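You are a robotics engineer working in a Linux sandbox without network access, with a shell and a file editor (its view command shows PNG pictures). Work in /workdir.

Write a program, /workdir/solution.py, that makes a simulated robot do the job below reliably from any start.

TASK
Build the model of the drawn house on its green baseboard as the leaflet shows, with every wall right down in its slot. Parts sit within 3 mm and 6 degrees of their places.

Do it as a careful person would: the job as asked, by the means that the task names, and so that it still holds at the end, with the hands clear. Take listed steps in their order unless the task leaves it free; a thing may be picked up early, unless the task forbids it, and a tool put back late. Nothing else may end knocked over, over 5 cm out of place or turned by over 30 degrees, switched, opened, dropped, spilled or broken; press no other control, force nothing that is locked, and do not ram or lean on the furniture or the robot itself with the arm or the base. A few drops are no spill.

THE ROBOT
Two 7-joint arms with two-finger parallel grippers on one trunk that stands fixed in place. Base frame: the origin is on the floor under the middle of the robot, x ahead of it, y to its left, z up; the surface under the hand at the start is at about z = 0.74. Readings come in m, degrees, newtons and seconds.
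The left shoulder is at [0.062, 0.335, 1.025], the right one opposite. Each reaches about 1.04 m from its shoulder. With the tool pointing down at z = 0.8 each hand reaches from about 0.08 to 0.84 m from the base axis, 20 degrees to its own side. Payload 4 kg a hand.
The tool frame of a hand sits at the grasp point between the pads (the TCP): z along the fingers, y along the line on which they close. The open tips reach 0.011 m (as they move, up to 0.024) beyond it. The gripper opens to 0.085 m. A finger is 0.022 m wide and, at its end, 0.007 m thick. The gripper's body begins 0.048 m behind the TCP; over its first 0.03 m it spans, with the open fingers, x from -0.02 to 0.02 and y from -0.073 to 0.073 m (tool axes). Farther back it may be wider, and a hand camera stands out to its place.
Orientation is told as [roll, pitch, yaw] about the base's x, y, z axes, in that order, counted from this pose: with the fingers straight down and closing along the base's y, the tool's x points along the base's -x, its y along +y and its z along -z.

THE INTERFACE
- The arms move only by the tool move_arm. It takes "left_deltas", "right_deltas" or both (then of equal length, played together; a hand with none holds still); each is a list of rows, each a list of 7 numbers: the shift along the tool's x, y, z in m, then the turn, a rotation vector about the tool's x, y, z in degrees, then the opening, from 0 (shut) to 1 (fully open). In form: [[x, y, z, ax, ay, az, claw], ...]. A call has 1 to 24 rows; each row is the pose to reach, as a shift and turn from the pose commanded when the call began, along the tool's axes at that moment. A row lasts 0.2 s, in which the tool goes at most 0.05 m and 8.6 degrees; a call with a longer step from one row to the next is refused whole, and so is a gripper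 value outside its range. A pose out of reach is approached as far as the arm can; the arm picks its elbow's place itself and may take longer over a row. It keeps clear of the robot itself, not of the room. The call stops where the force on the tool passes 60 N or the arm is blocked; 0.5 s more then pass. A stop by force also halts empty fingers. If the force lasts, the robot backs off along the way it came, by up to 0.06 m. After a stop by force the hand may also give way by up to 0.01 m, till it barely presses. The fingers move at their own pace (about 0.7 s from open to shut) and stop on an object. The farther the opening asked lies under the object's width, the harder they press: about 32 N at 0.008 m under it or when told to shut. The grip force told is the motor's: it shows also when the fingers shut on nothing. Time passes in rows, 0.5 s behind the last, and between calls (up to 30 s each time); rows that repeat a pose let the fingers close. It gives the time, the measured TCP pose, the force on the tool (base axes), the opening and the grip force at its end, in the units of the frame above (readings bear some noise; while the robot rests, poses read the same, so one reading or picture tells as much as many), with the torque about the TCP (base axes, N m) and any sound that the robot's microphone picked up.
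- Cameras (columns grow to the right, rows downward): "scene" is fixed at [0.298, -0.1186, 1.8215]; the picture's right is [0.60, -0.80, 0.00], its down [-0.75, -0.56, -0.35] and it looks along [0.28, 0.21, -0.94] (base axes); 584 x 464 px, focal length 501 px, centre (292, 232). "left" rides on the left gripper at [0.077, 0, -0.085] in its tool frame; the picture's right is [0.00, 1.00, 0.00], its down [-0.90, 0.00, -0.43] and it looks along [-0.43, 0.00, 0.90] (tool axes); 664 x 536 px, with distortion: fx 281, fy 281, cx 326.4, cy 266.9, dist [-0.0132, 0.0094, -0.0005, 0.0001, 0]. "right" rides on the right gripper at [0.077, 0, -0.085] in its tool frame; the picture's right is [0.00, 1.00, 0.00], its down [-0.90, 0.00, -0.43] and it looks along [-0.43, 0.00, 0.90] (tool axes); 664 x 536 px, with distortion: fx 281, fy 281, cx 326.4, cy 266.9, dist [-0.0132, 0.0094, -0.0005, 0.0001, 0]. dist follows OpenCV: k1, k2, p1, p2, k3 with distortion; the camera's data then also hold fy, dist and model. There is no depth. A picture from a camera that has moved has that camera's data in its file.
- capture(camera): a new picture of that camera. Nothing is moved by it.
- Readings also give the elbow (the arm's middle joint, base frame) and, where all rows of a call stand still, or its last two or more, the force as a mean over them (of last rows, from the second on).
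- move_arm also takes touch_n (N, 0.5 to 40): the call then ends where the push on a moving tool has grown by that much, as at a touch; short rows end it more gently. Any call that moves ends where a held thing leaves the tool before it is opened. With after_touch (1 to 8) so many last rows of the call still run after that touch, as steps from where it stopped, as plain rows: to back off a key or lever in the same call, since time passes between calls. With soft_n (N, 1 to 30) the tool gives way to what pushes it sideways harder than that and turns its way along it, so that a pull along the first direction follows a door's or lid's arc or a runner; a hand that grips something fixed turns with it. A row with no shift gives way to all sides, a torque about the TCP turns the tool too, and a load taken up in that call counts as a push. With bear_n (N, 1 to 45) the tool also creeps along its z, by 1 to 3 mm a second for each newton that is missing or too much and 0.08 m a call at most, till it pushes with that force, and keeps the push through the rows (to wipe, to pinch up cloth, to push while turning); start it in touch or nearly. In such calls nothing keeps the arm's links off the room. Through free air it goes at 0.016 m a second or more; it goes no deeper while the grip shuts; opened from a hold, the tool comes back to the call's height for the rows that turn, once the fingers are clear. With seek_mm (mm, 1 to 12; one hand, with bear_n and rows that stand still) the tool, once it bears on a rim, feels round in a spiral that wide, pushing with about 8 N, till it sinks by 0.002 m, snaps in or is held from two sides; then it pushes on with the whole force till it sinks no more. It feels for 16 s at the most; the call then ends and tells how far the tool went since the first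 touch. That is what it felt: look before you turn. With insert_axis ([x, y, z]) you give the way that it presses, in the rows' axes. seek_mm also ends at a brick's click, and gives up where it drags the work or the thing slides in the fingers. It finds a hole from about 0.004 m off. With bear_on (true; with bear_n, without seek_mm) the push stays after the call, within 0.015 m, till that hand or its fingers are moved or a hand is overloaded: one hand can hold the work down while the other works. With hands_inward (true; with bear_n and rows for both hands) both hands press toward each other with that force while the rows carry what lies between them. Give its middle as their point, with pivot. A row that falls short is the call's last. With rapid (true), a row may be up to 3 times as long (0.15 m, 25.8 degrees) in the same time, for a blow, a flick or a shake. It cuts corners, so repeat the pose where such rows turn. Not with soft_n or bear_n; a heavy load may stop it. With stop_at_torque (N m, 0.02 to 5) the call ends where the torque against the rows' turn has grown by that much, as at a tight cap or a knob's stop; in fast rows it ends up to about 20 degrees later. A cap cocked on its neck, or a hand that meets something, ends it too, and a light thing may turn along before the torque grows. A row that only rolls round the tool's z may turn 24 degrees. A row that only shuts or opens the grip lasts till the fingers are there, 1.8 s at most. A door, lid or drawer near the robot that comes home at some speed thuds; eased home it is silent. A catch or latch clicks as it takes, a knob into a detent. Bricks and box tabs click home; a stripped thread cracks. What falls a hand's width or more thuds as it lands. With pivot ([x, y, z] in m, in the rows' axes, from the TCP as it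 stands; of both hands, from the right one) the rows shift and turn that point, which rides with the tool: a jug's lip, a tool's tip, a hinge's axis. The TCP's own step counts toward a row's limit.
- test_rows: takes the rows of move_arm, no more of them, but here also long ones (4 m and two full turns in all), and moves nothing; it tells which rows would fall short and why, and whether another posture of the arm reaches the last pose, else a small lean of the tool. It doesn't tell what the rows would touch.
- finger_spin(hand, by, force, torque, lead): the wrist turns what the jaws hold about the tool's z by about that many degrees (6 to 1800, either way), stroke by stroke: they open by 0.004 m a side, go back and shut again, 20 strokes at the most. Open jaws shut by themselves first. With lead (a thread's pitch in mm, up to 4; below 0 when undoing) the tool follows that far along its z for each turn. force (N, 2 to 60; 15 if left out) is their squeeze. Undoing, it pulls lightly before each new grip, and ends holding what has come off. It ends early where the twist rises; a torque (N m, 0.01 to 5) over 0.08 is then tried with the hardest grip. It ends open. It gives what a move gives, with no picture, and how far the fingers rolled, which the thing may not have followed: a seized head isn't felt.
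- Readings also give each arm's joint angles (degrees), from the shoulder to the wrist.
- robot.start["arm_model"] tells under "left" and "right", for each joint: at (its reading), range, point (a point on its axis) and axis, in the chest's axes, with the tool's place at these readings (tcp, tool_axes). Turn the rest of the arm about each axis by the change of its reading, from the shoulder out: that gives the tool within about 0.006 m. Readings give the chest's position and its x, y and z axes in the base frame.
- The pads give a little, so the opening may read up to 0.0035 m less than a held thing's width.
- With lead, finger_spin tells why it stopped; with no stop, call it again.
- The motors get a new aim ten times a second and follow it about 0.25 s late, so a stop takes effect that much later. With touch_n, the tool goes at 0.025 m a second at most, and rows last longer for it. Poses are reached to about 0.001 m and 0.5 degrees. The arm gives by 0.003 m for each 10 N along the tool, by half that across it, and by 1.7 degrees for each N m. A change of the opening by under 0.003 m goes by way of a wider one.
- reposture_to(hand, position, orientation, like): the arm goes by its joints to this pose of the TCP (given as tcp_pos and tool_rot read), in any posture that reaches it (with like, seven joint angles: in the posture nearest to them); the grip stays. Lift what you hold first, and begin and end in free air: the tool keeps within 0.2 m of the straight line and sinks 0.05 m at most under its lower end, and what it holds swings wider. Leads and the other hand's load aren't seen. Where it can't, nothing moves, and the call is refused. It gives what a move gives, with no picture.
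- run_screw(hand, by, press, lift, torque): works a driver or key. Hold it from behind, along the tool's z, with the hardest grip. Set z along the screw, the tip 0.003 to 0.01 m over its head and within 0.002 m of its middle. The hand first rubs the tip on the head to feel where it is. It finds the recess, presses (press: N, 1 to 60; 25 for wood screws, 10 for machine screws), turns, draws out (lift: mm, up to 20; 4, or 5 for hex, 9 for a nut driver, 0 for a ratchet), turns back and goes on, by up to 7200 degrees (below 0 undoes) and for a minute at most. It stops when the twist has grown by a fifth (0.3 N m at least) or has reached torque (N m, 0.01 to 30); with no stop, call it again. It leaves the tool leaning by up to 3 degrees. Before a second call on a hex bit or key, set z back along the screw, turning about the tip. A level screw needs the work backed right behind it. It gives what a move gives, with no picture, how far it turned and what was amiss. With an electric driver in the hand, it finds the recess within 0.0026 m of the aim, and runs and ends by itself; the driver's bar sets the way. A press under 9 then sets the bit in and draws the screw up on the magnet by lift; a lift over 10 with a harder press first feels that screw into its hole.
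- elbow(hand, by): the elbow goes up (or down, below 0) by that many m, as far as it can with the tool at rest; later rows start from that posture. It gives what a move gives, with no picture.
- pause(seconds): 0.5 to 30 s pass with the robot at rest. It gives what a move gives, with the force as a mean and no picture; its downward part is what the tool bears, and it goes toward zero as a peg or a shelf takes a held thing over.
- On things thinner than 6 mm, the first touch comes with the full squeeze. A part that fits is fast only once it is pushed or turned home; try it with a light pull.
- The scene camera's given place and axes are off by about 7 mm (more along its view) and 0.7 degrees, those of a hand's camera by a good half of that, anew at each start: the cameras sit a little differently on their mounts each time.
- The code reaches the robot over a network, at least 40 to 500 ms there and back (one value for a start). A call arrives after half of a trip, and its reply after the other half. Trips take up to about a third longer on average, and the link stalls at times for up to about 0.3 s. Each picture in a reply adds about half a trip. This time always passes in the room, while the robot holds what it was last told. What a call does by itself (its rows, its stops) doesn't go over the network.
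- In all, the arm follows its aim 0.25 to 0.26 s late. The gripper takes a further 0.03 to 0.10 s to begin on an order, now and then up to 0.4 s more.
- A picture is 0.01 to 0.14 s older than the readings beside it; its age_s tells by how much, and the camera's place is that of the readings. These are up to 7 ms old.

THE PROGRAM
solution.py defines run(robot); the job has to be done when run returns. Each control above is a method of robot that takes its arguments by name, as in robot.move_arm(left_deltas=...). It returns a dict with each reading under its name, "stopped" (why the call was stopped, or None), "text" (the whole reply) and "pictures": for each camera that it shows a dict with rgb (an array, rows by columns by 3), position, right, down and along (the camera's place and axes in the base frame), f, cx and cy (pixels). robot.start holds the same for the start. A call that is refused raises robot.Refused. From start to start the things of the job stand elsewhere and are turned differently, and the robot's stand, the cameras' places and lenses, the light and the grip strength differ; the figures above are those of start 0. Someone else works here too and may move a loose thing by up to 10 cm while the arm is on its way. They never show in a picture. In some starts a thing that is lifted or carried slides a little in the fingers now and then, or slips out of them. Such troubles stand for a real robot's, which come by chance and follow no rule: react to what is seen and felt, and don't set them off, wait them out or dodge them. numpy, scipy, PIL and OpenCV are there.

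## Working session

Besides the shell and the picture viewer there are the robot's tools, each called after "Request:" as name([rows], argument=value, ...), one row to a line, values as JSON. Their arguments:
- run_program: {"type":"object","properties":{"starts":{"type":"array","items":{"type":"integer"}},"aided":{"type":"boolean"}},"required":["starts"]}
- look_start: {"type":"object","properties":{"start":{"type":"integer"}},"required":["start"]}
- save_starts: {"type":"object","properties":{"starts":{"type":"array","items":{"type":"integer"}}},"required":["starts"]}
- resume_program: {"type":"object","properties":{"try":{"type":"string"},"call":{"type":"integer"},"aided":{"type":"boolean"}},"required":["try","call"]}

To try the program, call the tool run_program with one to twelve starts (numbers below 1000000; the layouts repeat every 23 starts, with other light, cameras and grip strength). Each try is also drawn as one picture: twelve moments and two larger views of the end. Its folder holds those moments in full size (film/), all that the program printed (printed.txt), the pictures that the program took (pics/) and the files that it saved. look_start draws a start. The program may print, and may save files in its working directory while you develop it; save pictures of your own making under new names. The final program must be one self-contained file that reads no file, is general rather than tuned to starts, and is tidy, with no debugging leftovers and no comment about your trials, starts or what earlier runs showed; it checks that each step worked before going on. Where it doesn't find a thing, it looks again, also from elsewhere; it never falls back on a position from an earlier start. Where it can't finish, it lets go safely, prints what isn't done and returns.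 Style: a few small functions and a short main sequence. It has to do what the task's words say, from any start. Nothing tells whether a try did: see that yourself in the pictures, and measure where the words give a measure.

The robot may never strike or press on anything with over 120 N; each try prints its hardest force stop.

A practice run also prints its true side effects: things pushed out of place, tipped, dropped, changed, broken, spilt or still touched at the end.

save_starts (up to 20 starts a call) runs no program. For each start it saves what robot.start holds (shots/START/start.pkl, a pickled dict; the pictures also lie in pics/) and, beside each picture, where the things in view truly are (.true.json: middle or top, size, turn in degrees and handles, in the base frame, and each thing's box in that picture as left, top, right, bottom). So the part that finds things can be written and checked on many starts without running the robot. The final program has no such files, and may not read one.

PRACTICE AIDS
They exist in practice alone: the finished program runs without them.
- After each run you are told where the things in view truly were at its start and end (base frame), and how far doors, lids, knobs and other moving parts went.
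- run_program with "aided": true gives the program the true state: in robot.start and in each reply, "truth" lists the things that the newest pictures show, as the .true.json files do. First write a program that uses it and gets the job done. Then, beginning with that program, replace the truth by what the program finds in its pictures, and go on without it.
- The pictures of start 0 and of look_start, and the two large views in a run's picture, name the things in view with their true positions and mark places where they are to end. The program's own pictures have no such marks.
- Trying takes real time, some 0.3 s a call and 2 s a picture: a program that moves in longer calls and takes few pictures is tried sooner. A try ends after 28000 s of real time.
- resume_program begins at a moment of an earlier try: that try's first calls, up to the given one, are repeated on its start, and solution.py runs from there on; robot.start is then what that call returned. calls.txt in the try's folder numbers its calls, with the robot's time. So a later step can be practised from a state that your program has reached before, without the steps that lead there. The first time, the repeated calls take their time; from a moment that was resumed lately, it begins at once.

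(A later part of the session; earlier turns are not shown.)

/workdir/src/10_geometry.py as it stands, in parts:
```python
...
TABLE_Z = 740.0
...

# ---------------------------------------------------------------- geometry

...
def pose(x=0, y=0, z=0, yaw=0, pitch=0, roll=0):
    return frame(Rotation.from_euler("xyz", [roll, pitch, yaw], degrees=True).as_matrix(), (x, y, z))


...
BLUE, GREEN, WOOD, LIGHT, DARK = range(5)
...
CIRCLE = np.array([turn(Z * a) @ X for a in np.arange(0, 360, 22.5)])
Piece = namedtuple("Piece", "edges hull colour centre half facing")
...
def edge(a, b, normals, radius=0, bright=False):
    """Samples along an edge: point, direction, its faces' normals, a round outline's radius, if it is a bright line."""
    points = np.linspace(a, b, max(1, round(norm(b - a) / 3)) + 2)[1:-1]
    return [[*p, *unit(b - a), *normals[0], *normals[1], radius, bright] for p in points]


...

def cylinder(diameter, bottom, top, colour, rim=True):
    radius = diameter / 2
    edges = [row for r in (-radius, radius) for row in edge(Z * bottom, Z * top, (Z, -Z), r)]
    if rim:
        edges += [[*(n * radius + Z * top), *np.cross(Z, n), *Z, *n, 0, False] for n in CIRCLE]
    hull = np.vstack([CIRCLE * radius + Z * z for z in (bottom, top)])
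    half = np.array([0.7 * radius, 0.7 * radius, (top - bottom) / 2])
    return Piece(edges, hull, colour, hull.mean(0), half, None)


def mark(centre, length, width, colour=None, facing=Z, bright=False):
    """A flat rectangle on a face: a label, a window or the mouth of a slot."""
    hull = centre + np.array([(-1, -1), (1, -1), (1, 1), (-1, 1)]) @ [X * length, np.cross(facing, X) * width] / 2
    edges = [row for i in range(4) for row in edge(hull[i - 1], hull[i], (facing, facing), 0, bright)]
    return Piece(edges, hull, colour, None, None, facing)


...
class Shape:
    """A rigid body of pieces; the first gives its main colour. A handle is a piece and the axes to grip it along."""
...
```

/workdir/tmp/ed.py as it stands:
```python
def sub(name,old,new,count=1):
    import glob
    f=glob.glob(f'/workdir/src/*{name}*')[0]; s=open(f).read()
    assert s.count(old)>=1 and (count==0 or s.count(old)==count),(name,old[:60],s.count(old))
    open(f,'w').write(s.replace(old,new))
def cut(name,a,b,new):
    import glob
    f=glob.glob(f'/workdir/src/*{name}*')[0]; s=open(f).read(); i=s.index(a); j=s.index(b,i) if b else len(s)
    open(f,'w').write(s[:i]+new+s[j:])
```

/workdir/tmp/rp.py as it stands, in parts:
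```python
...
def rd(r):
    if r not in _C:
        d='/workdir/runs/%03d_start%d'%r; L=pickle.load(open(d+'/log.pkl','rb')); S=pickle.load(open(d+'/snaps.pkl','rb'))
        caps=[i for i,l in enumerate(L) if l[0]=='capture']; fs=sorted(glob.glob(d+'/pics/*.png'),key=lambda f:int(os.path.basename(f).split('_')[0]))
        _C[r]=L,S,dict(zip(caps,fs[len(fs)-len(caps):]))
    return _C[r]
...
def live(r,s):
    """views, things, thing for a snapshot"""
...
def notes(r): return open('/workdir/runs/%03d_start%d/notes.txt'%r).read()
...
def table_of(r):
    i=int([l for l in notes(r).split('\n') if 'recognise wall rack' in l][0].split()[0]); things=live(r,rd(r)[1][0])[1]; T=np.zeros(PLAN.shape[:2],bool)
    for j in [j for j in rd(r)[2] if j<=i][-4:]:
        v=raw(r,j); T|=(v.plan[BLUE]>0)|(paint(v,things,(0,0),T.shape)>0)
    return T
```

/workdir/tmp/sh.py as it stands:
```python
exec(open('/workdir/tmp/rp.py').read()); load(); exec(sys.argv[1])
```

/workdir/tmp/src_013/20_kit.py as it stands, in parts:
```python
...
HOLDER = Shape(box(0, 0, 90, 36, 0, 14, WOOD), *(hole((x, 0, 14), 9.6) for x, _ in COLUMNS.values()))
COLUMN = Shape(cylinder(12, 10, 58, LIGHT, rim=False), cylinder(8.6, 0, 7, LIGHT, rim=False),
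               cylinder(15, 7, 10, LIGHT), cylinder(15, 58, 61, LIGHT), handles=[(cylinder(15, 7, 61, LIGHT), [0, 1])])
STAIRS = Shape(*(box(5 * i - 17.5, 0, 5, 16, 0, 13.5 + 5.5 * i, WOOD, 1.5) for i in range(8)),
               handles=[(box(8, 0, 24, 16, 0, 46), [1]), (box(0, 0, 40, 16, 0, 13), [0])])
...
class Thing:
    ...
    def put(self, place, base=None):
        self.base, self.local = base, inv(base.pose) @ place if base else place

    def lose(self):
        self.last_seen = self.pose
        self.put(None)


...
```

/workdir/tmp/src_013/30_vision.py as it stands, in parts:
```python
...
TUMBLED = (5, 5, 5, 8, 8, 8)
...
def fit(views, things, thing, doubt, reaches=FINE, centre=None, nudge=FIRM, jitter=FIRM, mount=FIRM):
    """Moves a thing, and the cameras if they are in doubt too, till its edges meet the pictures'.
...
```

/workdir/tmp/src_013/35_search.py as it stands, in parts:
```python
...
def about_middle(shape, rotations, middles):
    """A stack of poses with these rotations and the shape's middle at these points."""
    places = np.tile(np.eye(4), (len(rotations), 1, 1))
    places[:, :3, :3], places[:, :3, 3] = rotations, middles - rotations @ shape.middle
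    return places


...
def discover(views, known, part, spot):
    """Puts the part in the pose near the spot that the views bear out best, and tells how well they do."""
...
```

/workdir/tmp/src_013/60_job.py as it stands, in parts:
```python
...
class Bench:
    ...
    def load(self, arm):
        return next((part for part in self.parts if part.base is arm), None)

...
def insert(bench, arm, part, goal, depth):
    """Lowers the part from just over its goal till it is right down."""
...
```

```bash
cd /workdir && python tmp/sh.py "
ims=[]
for s,i in ((24,232),(24,241),(39,263),(35,255)):
    r=(12,s); S=[x for x in rd(r)[1] if x['i']==i and 'column' in x['name'] and 'holder' not in x['name']][-1]
    views,things,t=live(r,S)
    if S['what']=='measure': sh=settle(views,things,t,GRIPPED,t.base.pose@pose(z=12))
    else: sh=settle(views,things,t,SEATED,enough=.9)
    for v in views:
        ims.append(draw(v,things,t.middle,70,dots=1))
sheet(ims,4,.9,'/workdir/tmp/a.png')
"
```

```text
(no output)
```

View /workdir/tmp/a.png

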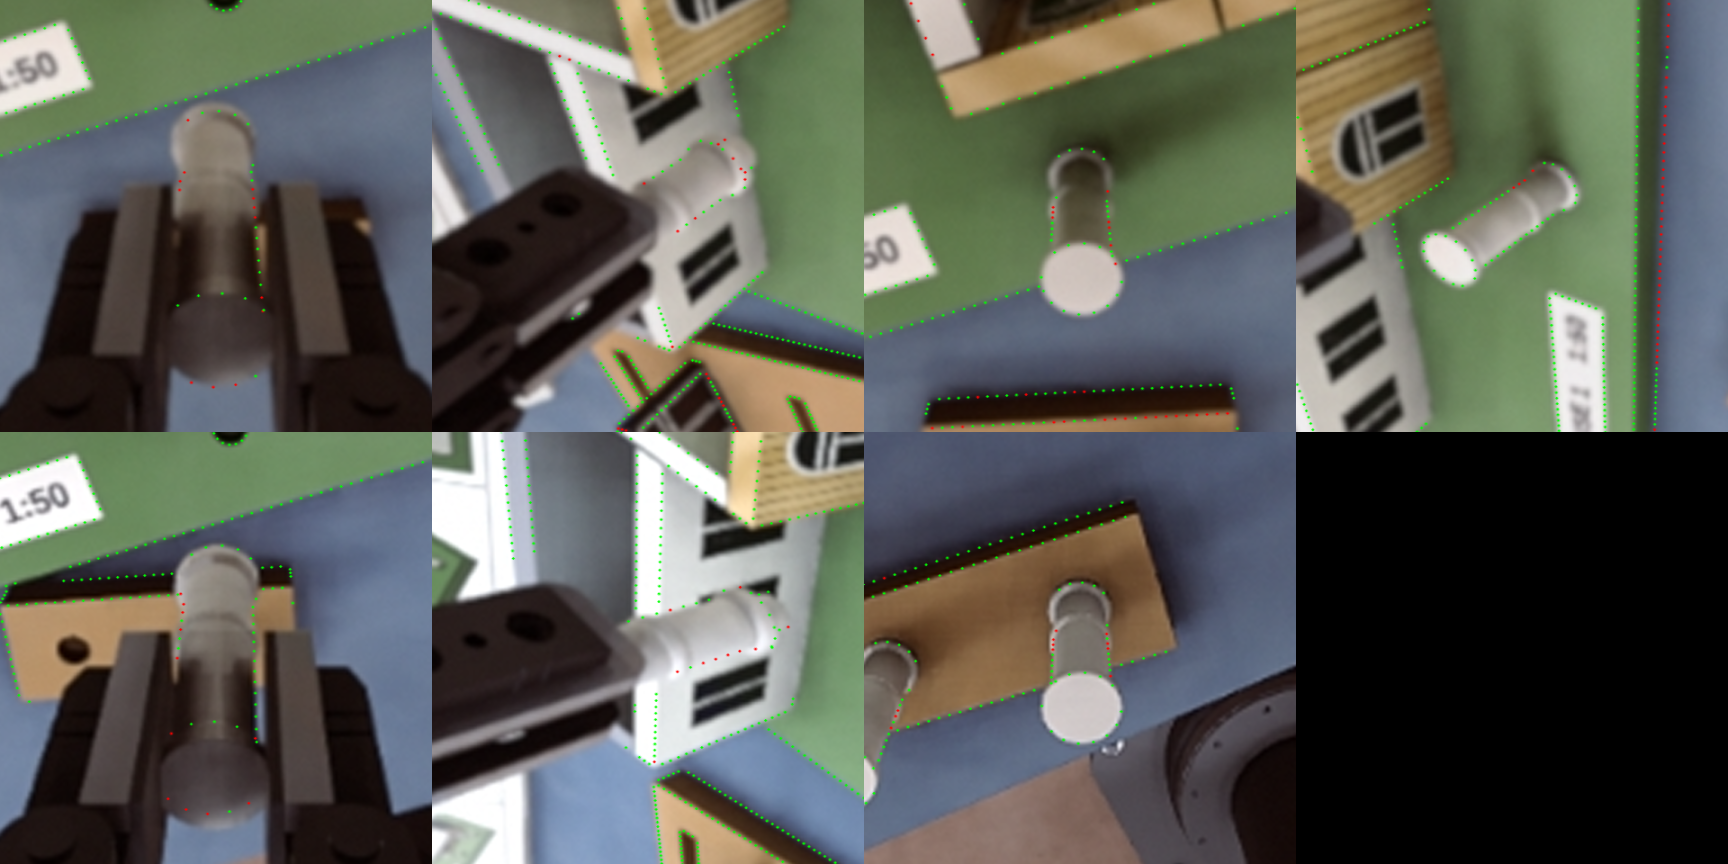

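```bash
cd /workdir && python tmp/sh.py "
r=(13,61); F=[x for x in rd(r)[1] if x['what']=='fallen' and 'column' in x['name']]
print([x['i'] for x in F])
c=np.array([551,-226,747.5]); V=[]
for S in F[:9]:
    views,things,t=live(r,S)
    V+=[v for v in views if norm(v.pixels(c)-[330,200])<190]
V.sort(key=lambda v:norm(v.eye-c)); V=V[:8]; print([round(norm(v.eye-c)) for v in V])
best=[]
for yaw in range(0,360,15):
    t.put(about_middle(t.shape,pose(yaw=yaw,roll=90)[None,:3,:3],c)[0]); fit(V,things,t,TUMBLED); best.append((support(V,things,t),yaw,t.pose))
best.sort(key=lambda b:-b[0]); print([(round(b[0],2),b[1]) for b in best[:5]]); t.put(best[0][2]); print(t.middle)
ims=[]
for v in V:
    ax=t.pose[:3,2]; side=unit(np.cross(ax,v.eye-t.middle))
    a,b=np.mgrid[-15:15:.1,-10:70:.1]; P=t.pose[:3,3]+a[...,None]*side+b[...,None]*ax
    im=cv2.remap(v.picture['rgb'],np.float32(v.pixels(P)),None,cv2.INTER_CUBIC)
    for z in range(0,61,10): cv2.line(im,(100+z*10,0),(100+z*10,20),(255,0,0),1)
    for y in (-7.5,-6,6,7.5):
        for z in range(0,800,40): cv2.circle(im,(z,int(150+y*10)),1,(255,0,0),-1)
    ims.append(im)
sheet(ims,2,1,'/workdir/tmp/a.png')
"
```

```text
[484, 492, 500, 509, 518, 527, 536, 544, 552, 562, 570, 578, 587, 596, 605, 614, 622, 630, 640, 648, 656, 665, 674, 683, 692, 700, 708, 718, 726, 734, 743, 752, 761, 770, 778, 786, 794, 804, 812, 820, 828, 836, 845, 853, 861, 869, 879, 887, 895, 903, 911, 920, 928, 936, 944, 954, 962, 970, 978, 986, 995, 1003, 1011, 1019]
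[272, 280, 284, 291, 292, 296, 307, 311]
[(np.float64(0.92), 90), (np.float64(0.91), 120), (np.float64(0.91), 105), (np.float64(0.86), 300), (np.float64(0.85), 285)]
[ 553.14 -225.31  748.27]
```

View /workdir/tmp/a.png

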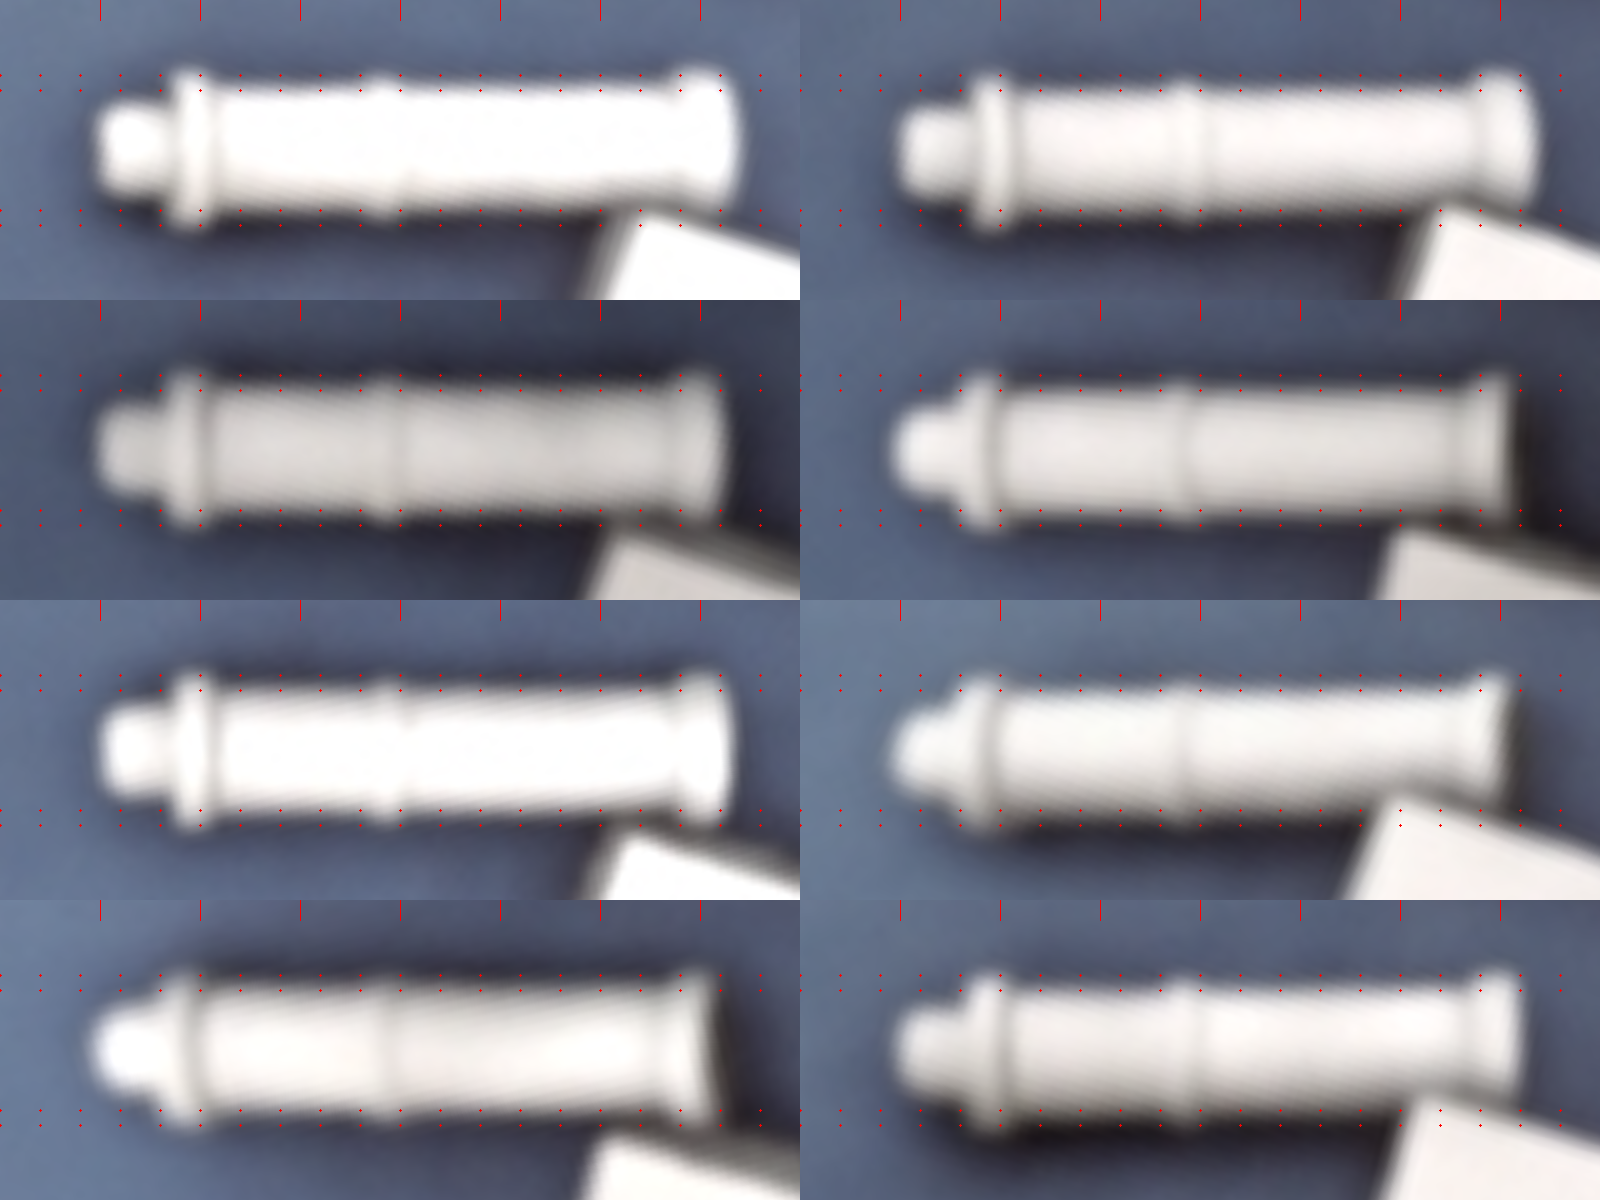

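```bash
cd /workdir && python - <<'E'
import sys; sys.path.insert(0,'tmp')
from ed import *
cut('geometry','def cylinder(','def mark(','''def cylinder(diameter, start, end, colour, rim=True):
    radius, outward = diameter / 2, np.sign(end - start) * Z
    edges = [row for r in (-radius, radius) for row in edge(Z * start, Z * end, (Z, -Z), r)]
    if rim:
        edges += [[*(n * radius + Z * end), *np.cross(Z, n), *outward, *n, 0, False] for n in CIRCLE]
    hull = np.vstack([CIRCLE * radius + Z * z for z in (start, end)])
    return Piece(edges, hull, colour, hull.mean(0), np.ptp(hull, axis=0) * [0.35, 0.35, 0.5], None)


''')
cut('kit','COLUMN = Shape','STAIRS =','''COLUMN = Shape(*(cylinder(*size, LIGHT, rim=False) for size in ((12.4, 10, 27), (14, 27, 30), (12.4, 30, 58))),
               *(cylinder(*size, LIGHT) for size in ((8.2, 7, 0), (15, 7, 10), (15, 58, 61))),
               handles=[(cylinder(15, 7, 61, LIGHT), [0, 1])])
''')
E
grep -l "left the tool" runs/*/notes.txt | while read f; do echo $f; grep -n "left the tool" -B3 $f | cut -c1-170 | head -12; done
```

```text
runs/011_start3/notes.txt
16-  50 gap 16.30
17-  55 relocate baseboard 0.95 [604.25 44.97 739.87 -0.07 0.11 -95.79]
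18-  55 measure staircase 0.88 [2.53 0.05 75.09 0.08 -4.20 0.07] slip [2.67 -0.02 -5.60 0.17 -4.14 -0.10] gap 16.30
19:  57    >> 158.20 stopped in row 11 (left hand): the held thing left the tool; the commanded pose is now the measured one [0.50 0.50 0.00]
runs/012_start23/notes.txt
231- 417 relocate wall rack 0.97 [663.69 383.41 740.00 -0.00 -0.00 -90.64]
232- 417 relocate long upper wall 0.94 [-60.93 74.96 7.00 0.02 0.16 -0.02]
233- 420 at grip [0.64 -0.35 0.14 0.11 0.44 0.04] 7.90
234: 422    >> 810.60 heard: thud | stopped in row 14 (left hand): the held thing left the tool; the commanded pose is now the measured one [-0.50 -0.10 0.30]
runs/012_start28/notes.txt
109- 207 relocate wall rack 0.95 [656.12 348.48 740.00 0.00 0.00 -89.51]
110- 207 relocate wing back wall 0.95 [-60.99 25.01 6.98 -0.01 -0.04 -0.01]
111- 210 at grip [-1.04 0.96 -0.80 0.09 0.34 0.17] 7.80
112: 213    >> 483.50 stopped in row 13 (left hand): the held thing left the tool; the commanded pose is now the measured one [0.40 -0.70 1.50]
runs/012_start31/notes.txt
40-  93 relocate wall rack 0.92 [661.14 204.72 740.00 -0.00 -0.00 -92.76]
41-  93 relocate short plain wall 0.88 [60.97 124.95 7.09 0.02 -0.01 0.08]
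42-  96 at grip [0.20 0.86 0.03 0.47 0.08 -0.21] 70.00
43:  98    >> 233.00 stopped in row 18 (right hand): the held thing left the tool; the commanded pose is now the measured one [1.50 -3.20 0.20]
runs/012_start43/notes.txt
52- 112 relocate wall rack 0.90 [654.41 191.74 740.00 0.00 0.00 -88.09]
53- 112 relocate arched door wall 0.78 [61.20 25.13 7.26 0.15 -0.05 0.07]
54- 115 at grip [0.54 -1.16 -0.24 -0.14 0.05 0.23] 7.90
55: 117    >> 268.60 stopped in row 24 (right hand): the held thing left the tool; the commanded pose is now the measured one [-0.40 -0.20 -0.40]
runs/013_start59/notes.txt
48- 158 at grip [1.33 1.65 -1.37 -0.11 -0.10 0.01] 69.80
49- 163 relocate baseboard 0.92 [691.31 63.90 740.00 -0.00 -0.00 -93.50]
50- 163 measure tall glazed wall 0.80 [-1.77 -2.43 83.16 0.05 0.04 -0.10] slip [-0.12 -1.94 0.05 0.27 0.11 -0.05] gap 69.80
51: 164    >> 458.30 stopped in row 13 (right hand): the held thing left the tool; the commanded pose is now the measured one [0.00 0.10 -0.60]
```

```bash
cd /workdir && python tmp/sh.py "
ims=[]
for s,i in ((49,326),(57,203),(60,74),(59,412)):
    r=(13,s); S=snapat(r,i); views,things,t=live(r,S)
    for v in views: ims.append(draw(v,things,t.middle,130,dots=1))
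sheet(ims,4,.9,'/workdir/tmp/a.png')
"
```

```text
(no output)
```

View /workdir/tmp/a.png

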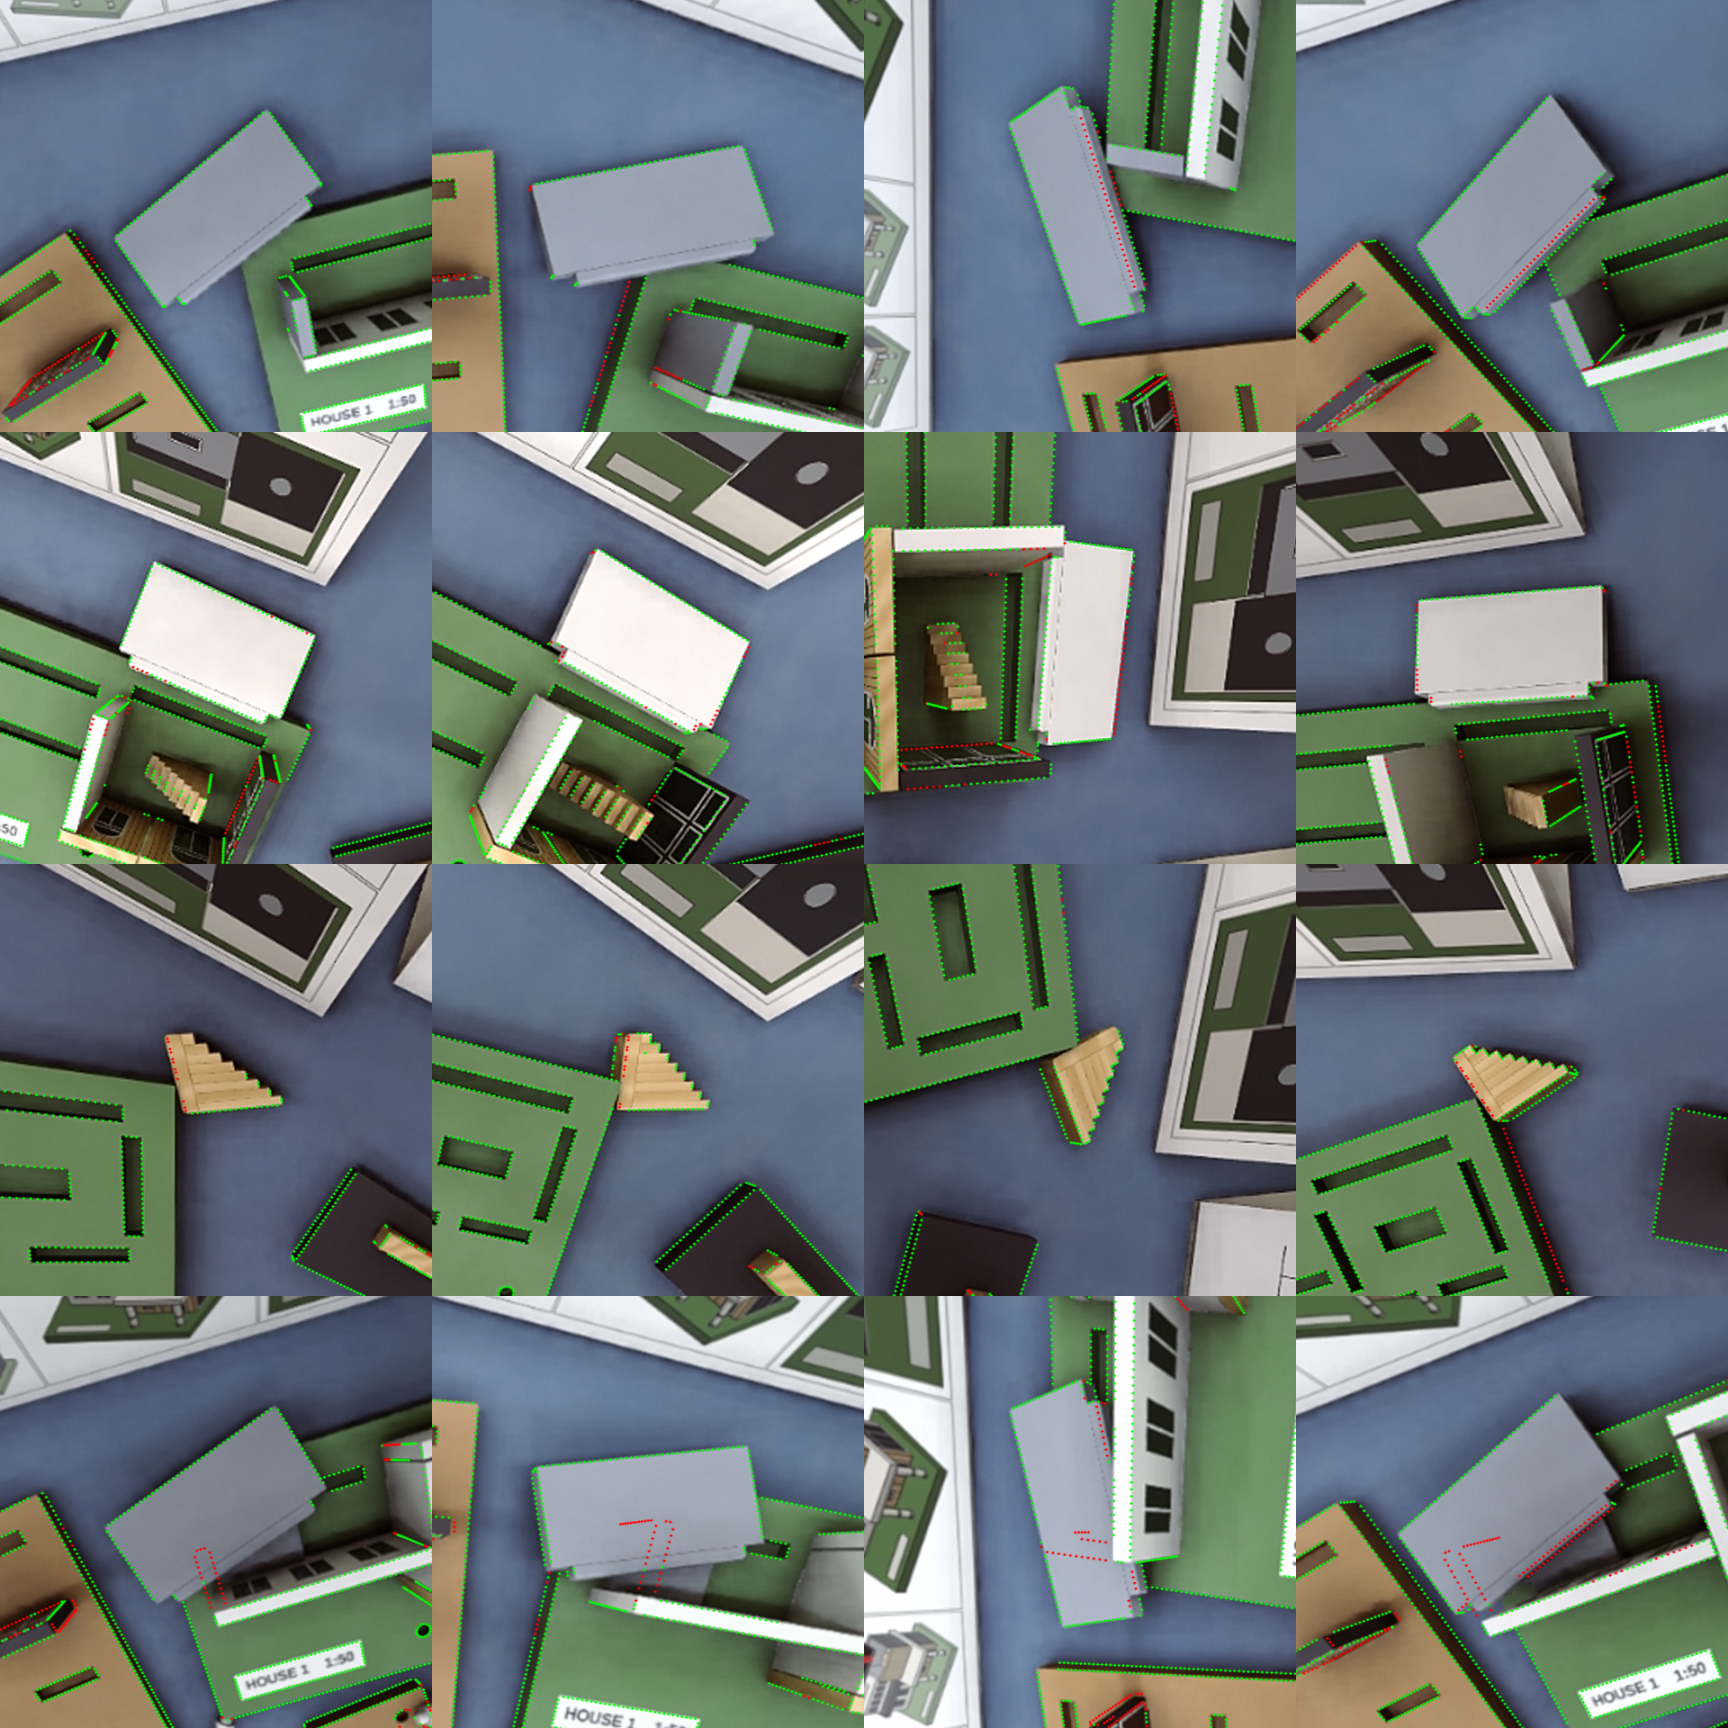

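```bash
cd /workdir && cat tmp/f2.py; grep -H " fallen " runs/013*/notes.txt | awk -F'[/:]' '{print $2, $4}' | awk '{k=$1" "$4" "$5" "$6; n[k]++; if(n[k]<=3) print}' | grep -v "61 .*column" | cut -c10-150
```

```text
import time
for s in (23,28,31,43):
    r=(12,s); S=[x for x in rd(r)[1] if x['what']=='fallen'][-1]
    views,things,t=live(r,S); spot=t.middle*[1,1,0]+TABLE_Z*Z; known=[x for x in things if x is not t]
    def go(t,known):
        P=likely_poses(views,known,t.shape,spot); res=[]; clues=[Clues(v,spot,t.shape,known) for v in views]
        for p in P:
            t.put(p); fit(views,known+[t],t,TUMBLED); res.append((support(views,known+[t],t),sum(c.evidence(t.pose[None],3)[0] for c in clues)/len(clues[0].edges),t.pose))
        return res
    res=go(t,known); best=max(res,key=lambda a:a[0])[2]; t.put(best)
    print(s,' '.join(f'{a:.2f}/{b:.2f}/{p[:3,2]@best[:3,2]:.0f}' for a,b,p in res))
    for name in ('wing end wall','left column','staircase','tall glazed wall','arched window wall','main roof'):
        o=[p for p in make_kit()[1] if p.name==name][0]
        print('   absent',name,' '.join(f'{a:.2f}/{b:.2f}' for a,b,p in sorted(go(o,things),key=lambda a:-a[0])[:4]))
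# rack slot size
off=[]
for s in (24,25,26,30,32,35):
    for S in [x for x in rd((12,s))[1] if x['name']=='wall rack'][6:10]:
        views,things,t=live((12,s),S); e=clear_edges(views[0],things,[t]); o,w=nearest_edges(views[0],e,3)
        loc=apply(inv(t.pose),e.points); C=np.array([(*w_.in_rack,14) for w_ in (GROUND_WALLS|UPPER_WALLS).values()])
        d=loc[:,None]-C; k=(abs(d[...,1])*20+abs(d[...,0])).argmin(1); d=d[np.arange(len(k)),k]; al=e.along@t.pose[:3,:3]
        for ax in (0,1):
            out=np.sign(d[:,ax:ax+1])*t.pose[:3,ax]; g=((views[0].pixels(e.points+out)-e.pixels)*e.normals).sum(1)
            m=(abs(d[:,1])<5)&(abs(d[:,0])<53)&(abs(al[:,ax])<.1)&(w>.3)&(abs(d[:,2])<.1)&(loc[:,0]<100)
            if m.sum()>5: off.append((ax,np.mean([np.median((o/g)[m&(d[:,ax]*sg>0)]) for sg in (1,-1)])))
off=np.array(off); print([np.nanmedian(off[off[:,0]==a,1]) for a in (0,1)])
48  145 fallen arched window wall 0.67 [647.86 82.72 789.92] [-9.31 16.47 49.92] up [-0.00 0.00 1.00]
48  153 fallen arched window wall 0.54 [647.81 82.64 789.94] [-0.05 -0.07 49.94] up [0.00 0.00 1.00]
48  202 fallen long plain wall 0.76 [775.25 -13.43 790.55] [22.94 -56.23 50.55] up [0.00 0.01 1.00]
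48  211 fallen long plain wall 0.99 [775.52 -13.06 790.43] [0.28 0.38 50.43] up [0.00 0.00 1.00]
48  272 fallen wing window wall 0.46 [676.62 187.55 761.63] [15.37 5.49 21.63] up [-0.06 1.00 0.04]
48  280 fallen wing window wall 0.47 [675.97 187.12 762.24] [-0.66 -0.43 22.24] up [-0.05 1.00 0.02]
48  365 fallen wing back wall 0.71 [722.97 258.68 766.81] [-11.71 66.57 26.81] up [0.00 1.00 0.02]
48  373 fallen wing back wall 0.64 [722.52 258.87 766.77] [-0.45 0.18 26.77] up [-0.00 1.00 0.04]
48  457 fallen left column 1.16 [649.53 30.52 782.72] [37.67 -26.80 42.72] up [-0.00 0.00 1.00]
48  465 fallen left column 1.11 [649.63 30.58 782.72] [0.10 0.07 42.72] up [-0.00 0.00 1.00]
49   68 fallen staircase 0.48 [621.03 -23.44 769.56] [52.35 8.62 29.56] up [-0.00 -0.00 1.00]
49   76 fallen staircase 0.49 [620.89 -23.21 770.08] [-0.14 0.23 30.08] up [-0.01 -0.00 1.00]
49  137 fallen short plain wall 0.84 [640.55 81.52 762.50] [-0.08 -3.61 22.50] up [0.00 1.00 -0.00]
49  145 fallen short plain wall 0.80 [640.44 81.33 762.36] [-0.11 -0.19 22.36] up [0.00 1.00 -0.00]
49  249 fallen wing end wall 0.90 [641.34 155.52 790.52] [23.46 -35.28 50.52] up [0.00 0.00 1.00]
49  257 fallen wing end wall 0.74 [641.82 155.27 790.25] [0.48 -0.24 50.25] up [-0.00 0.01 1.00]
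49  318 fallen wing back wall 0.74 [712.29 173.14 755.15] [58.82 25.10 15.15] up [0.00 0.93 -0.36]
49  326 fallen wing back wall 0.97 [712.66 173.48 755.22] [0.37 0.34 15.22] up [-0.00 0.92 -0.38]
54  133 fallen arched door wall 0.60 [685.45 2.55 761.97] [2.01 14.17 21.97] up [-0.01 1.00 0.01]
54  142 fallen arched door wall 0.59 [686.41 2.31 762.06] [0.96 -0.24 22.06] up [-0.02 1.00 -0.01]
54  204 fallen long plain wall 0.17 [941.65 -167.41 750.27] [196.92 -44.59 10.27] up [-0.04 1.00 0.01]
54  212 fallen long plain wall 0.27 [948.22 -164.58 750.88] [53.49 -41.77 10.88] up [-0.02 1.00 -0.00]
54  220 fallen long plain wall 0.22 [904.51 0.89 740.97] [53.72 17.64 0.97] up [-0.01 0.97 0.23]
54  413 fallen wing window wall 0.59 [690.54 -20.68 789.59] [3.53 -11.93 49.59] up [0.00 0.00 1.00]
54  421 fallen wing window wall 0.77 [690.34 -20.57 789.83] [-0.21 0.11 49.83] up [0.00 0.00 1.00]
54  463 fallen wing back wall 0.98 [632.42 133.70 785.86] [5.39 -10.91 45.86] up [0.00 0.00 1.00]
54  471 fallen wing back wall 1.15 [632.38 133.63 785.73] [-0.04 -0.07 45.73] up [0.00 0.00 1.00]
54  557 fallen wing deck 0.65 [729.33 -147.25 822.03] [-9.58 4.65 82.03] up [-0.06 -0.01 1.00]
54  565 fallen wing deck 0.71 [729.46 -147.22 821.56] [0.13 0.03 81.56] up [-0.06 -0.01 1.00]
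54  630 fallen low glazed wall 0.57 [713.35 -338.64 743.59] [-3.54 -174.97 3.59] up [-0.00 1.00 -0.00]
54  638 fallen low glazed wall 0.69 [712.71 -338.26 743.47] [-0.64 0.38 3.47] up [-0.00 1.00 -0.00]
57   64 fallen staircase 1.21 [516.99 -119.89 760.02] [4.18 -0.58 20.02] up [-0.00 -0.01 1.00]
57   72 fallen staircase 1.20 [516.93 -119.89 759.73] [-0.06 -0.01 19.73] up [-0.01 -0.01 1.00]
57  195 fallen long plain wall 0.91 [733.15 -146.62 754.02] [56.73 -52.43 14.02] up [-0.00 0.96 -0.27]
57  203 fallen long plain wall 0.76 [733.48 -146.18 754.01] [0.33 0.44 14.01] up [-0.02 0.96 -0.26]
59   92 fallen tall glazed wall 0.29 [560.77 90.72 764.41] [-117.26 59.48 24.41] up [-0.00 0.97 -0.25]
59  100 fallen tall glazed wall 0.25 [852.93 8.12 782.06] [24.90 -23.12 42.06] up [-0.84 0.54 -0.03]
59  108 fallen tall glazed wall 0.09 [868.82 154.50 774.80] [84.72 17.20 34.80] up [0.11 0.03 0.99]
59  251 fallen arched door wall 0.79 [601.04 -92.10 744.83] [-70.37 -129.28 4.83] up [0.00 1.00 0.00]
59  260 fallen arched door wall 0.73 [600.82 -92.05 744.40] [-0.22 0.05 4.40] up [0.00 1.00 0.03]
59  404 fallen wing back wall 0.93 [756.08 152.63 767.47] [19.51 -16.74 27.47] up [0.07 0.97 -0.22]
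59  412 fallen wing back wall 0.76 [756.40 152.89 767.54] [0.32 0.25 27.54] up [0.07 0.97 -0.23]
60   66 fallen staircase 0.73 [767.45 -162.45 747.71] [26.30 -0.95 7.71] up [-0.01 -1.00 0.02]
60   74 fallen staircase 0.77 [767.29 -162.54 747.92] [-0.16 -0.09 7.92] up [-0.01 -1.00 0.01]
61   84 fallen tall glazed wall 0.30 [651.41 -97.83 781.05] [11.95 10.72 41.05] up [-0.35 0.81 0.47]
61   92 fallen tall glazed wall 0.18 [874.84 -109.34 782.52] [85.39 -0.78 42.52] up [-0.84 0.54 -0.05]
61  100 fallen tall glazed wall 0.30 [651.57 -98.25 781.22] [-93.95 -95.76 41.22] up [-0.34 0.81 0.47]
61  251 fallen arched window wall 0.84 [616.94 -59.08 790.15] [25.09 -25.75 50.15] up [0.00 0.15 0.99]
61  259 fallen arched window wall 0.87 [616.86 -59.13 790.00] [-0.08 -0.06 50.00] up [0.00 0.15 0.99]
61  325 fallen long plain wall 0.66 [700.52 -115.60 789.58] [16.15 -58.91 49.58] up [0.00 0.09 1.00]
61  333 fallen long plain wall 0.75 [700.24 -115.64 789.70] [-0.27 -0.04 49.70] up [0.00 0.09 1.00]
61  394 fallen wing window wall 0.41 [645.67 -3.79 782.56] [31.07 -54.19 42.56] up [0.00 0.01 1.00]
61  403 fallen wing window wall 0.38 [645.44 -3.15 782.17] [-0.23 0.64 42.17] up [0.00 0.00 1.00]
```

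```bash
cd /workdir && cat > tmp/fs.py <<'E'
# search test set: [(run, snap, true pose)]
import itertools,time
def testset():
    f='/workdir/tmp/fallen_set.pkl'
    if os.path.exists(f): return pickle.load(open(f,'rb'))
    T=[]
    for r in [(12,s) for s in (23,28,31,43)]+[(13,s) for s in (48,49,54,57,59,60,61)]:
        F=[x for x in rd(r)[1] if x['what']=='fallen']
        for name,G in itertools.groupby(F,lambda x:x['name']):
            G=list(G)
            if r[0]==12:
                S=G[-1]; views,things,t=live(r,S); spot=t.middle*[1,1,0]+TABLE_Z*Z; t.lose(); discover(views,[x for x in things if x is not t],t,spot); T.append((r,S['i'],name,t.pose,spot)); continue
            views,things,t=live(r,G[-1]); P=t.pose
            if r==(13,61) and 'column' in name:
                views,things,t=live(r,G[0]); t.put(about_middle(t.shape,pose(yaw=105,roll=90)[None,:3,:3],np.array([553,-225,748]))[0]); fit(views,things,t,TUMBLED); P=t.pose; G=G[:9]
            for S in G:
                m=re.search(r'^ *%d fallen [^\[]*\[([^\]]*)\] \[([^\]]*)\]'%S['i'],notes(r),re.M)
                T.append((r,S['i'],name,P,np.array(m[1].split(),float)-np.array(m[2].split(),float)))
    pickle.dump(T,open(f,'wb')); return T
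_TB={}
def tab(r):
    f='/workdir/tmp/table_%d_%d.npy'%r
    if not os.path.exists(f): np.save(f,table_of(r))
    return np.load(f)
E
python tmp/sh.py "
exec(open('tmp/fs.py').read()); T=testset(); print(len(T))
for r in {t[0] for t in T}: tab(r)
print([(t[1],t[4][:2].round()) for t in T if t[0]==(13,54) and 'long plain' in t[2]])
ims=[]
for s,i in ((54,204),(59,92),(61,84),(61,403)):
    r=(13,s); S=snapat(r,i); views,things,t=live(r,S); t.put([x for x in T if x[:2]==(r,i)][0][3]); print(t.middle,t.pose[2,:3])
    for v in views: ims.append(draw(v,things,t.middle,110,dots=1))
sheet(ims,4,.9,'/workdir/tmp/a.png')
"
```

```text
95
[(204, array([ 745., -123.])), (212, array([ 895., -123.])), (220, array([851., -17.])), (229, array([745.,  27.])), (237, array([891.,  59.])), (246, array([639., -17.])), (254, array([ 595., -123.])), (262, array([ 639., -229.])), (270, array([ 745., -273.])), (278, array([ 851., -229.])), (288, array([845.,  97.])), (296, array([995.,  97.])), (304, array([951., 203.])), (312, array([845., 247.])), (320, array([739., 203.])), (328, array([877., 121.])), (336, array([695.,  97.])), (345, array([739.,  -9.])), (353, array([737., -79.]))]
[737.51 -78.79 807.2 ] [0.53 0.01 0.85]
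[708.65 -47.07 782.79] [0. 0. 1.]
[651.59 -98.07 781.12] [-0.35  0.81  0.47]
[645.44  -3.15 782.17] [0. 0. 1.]
```

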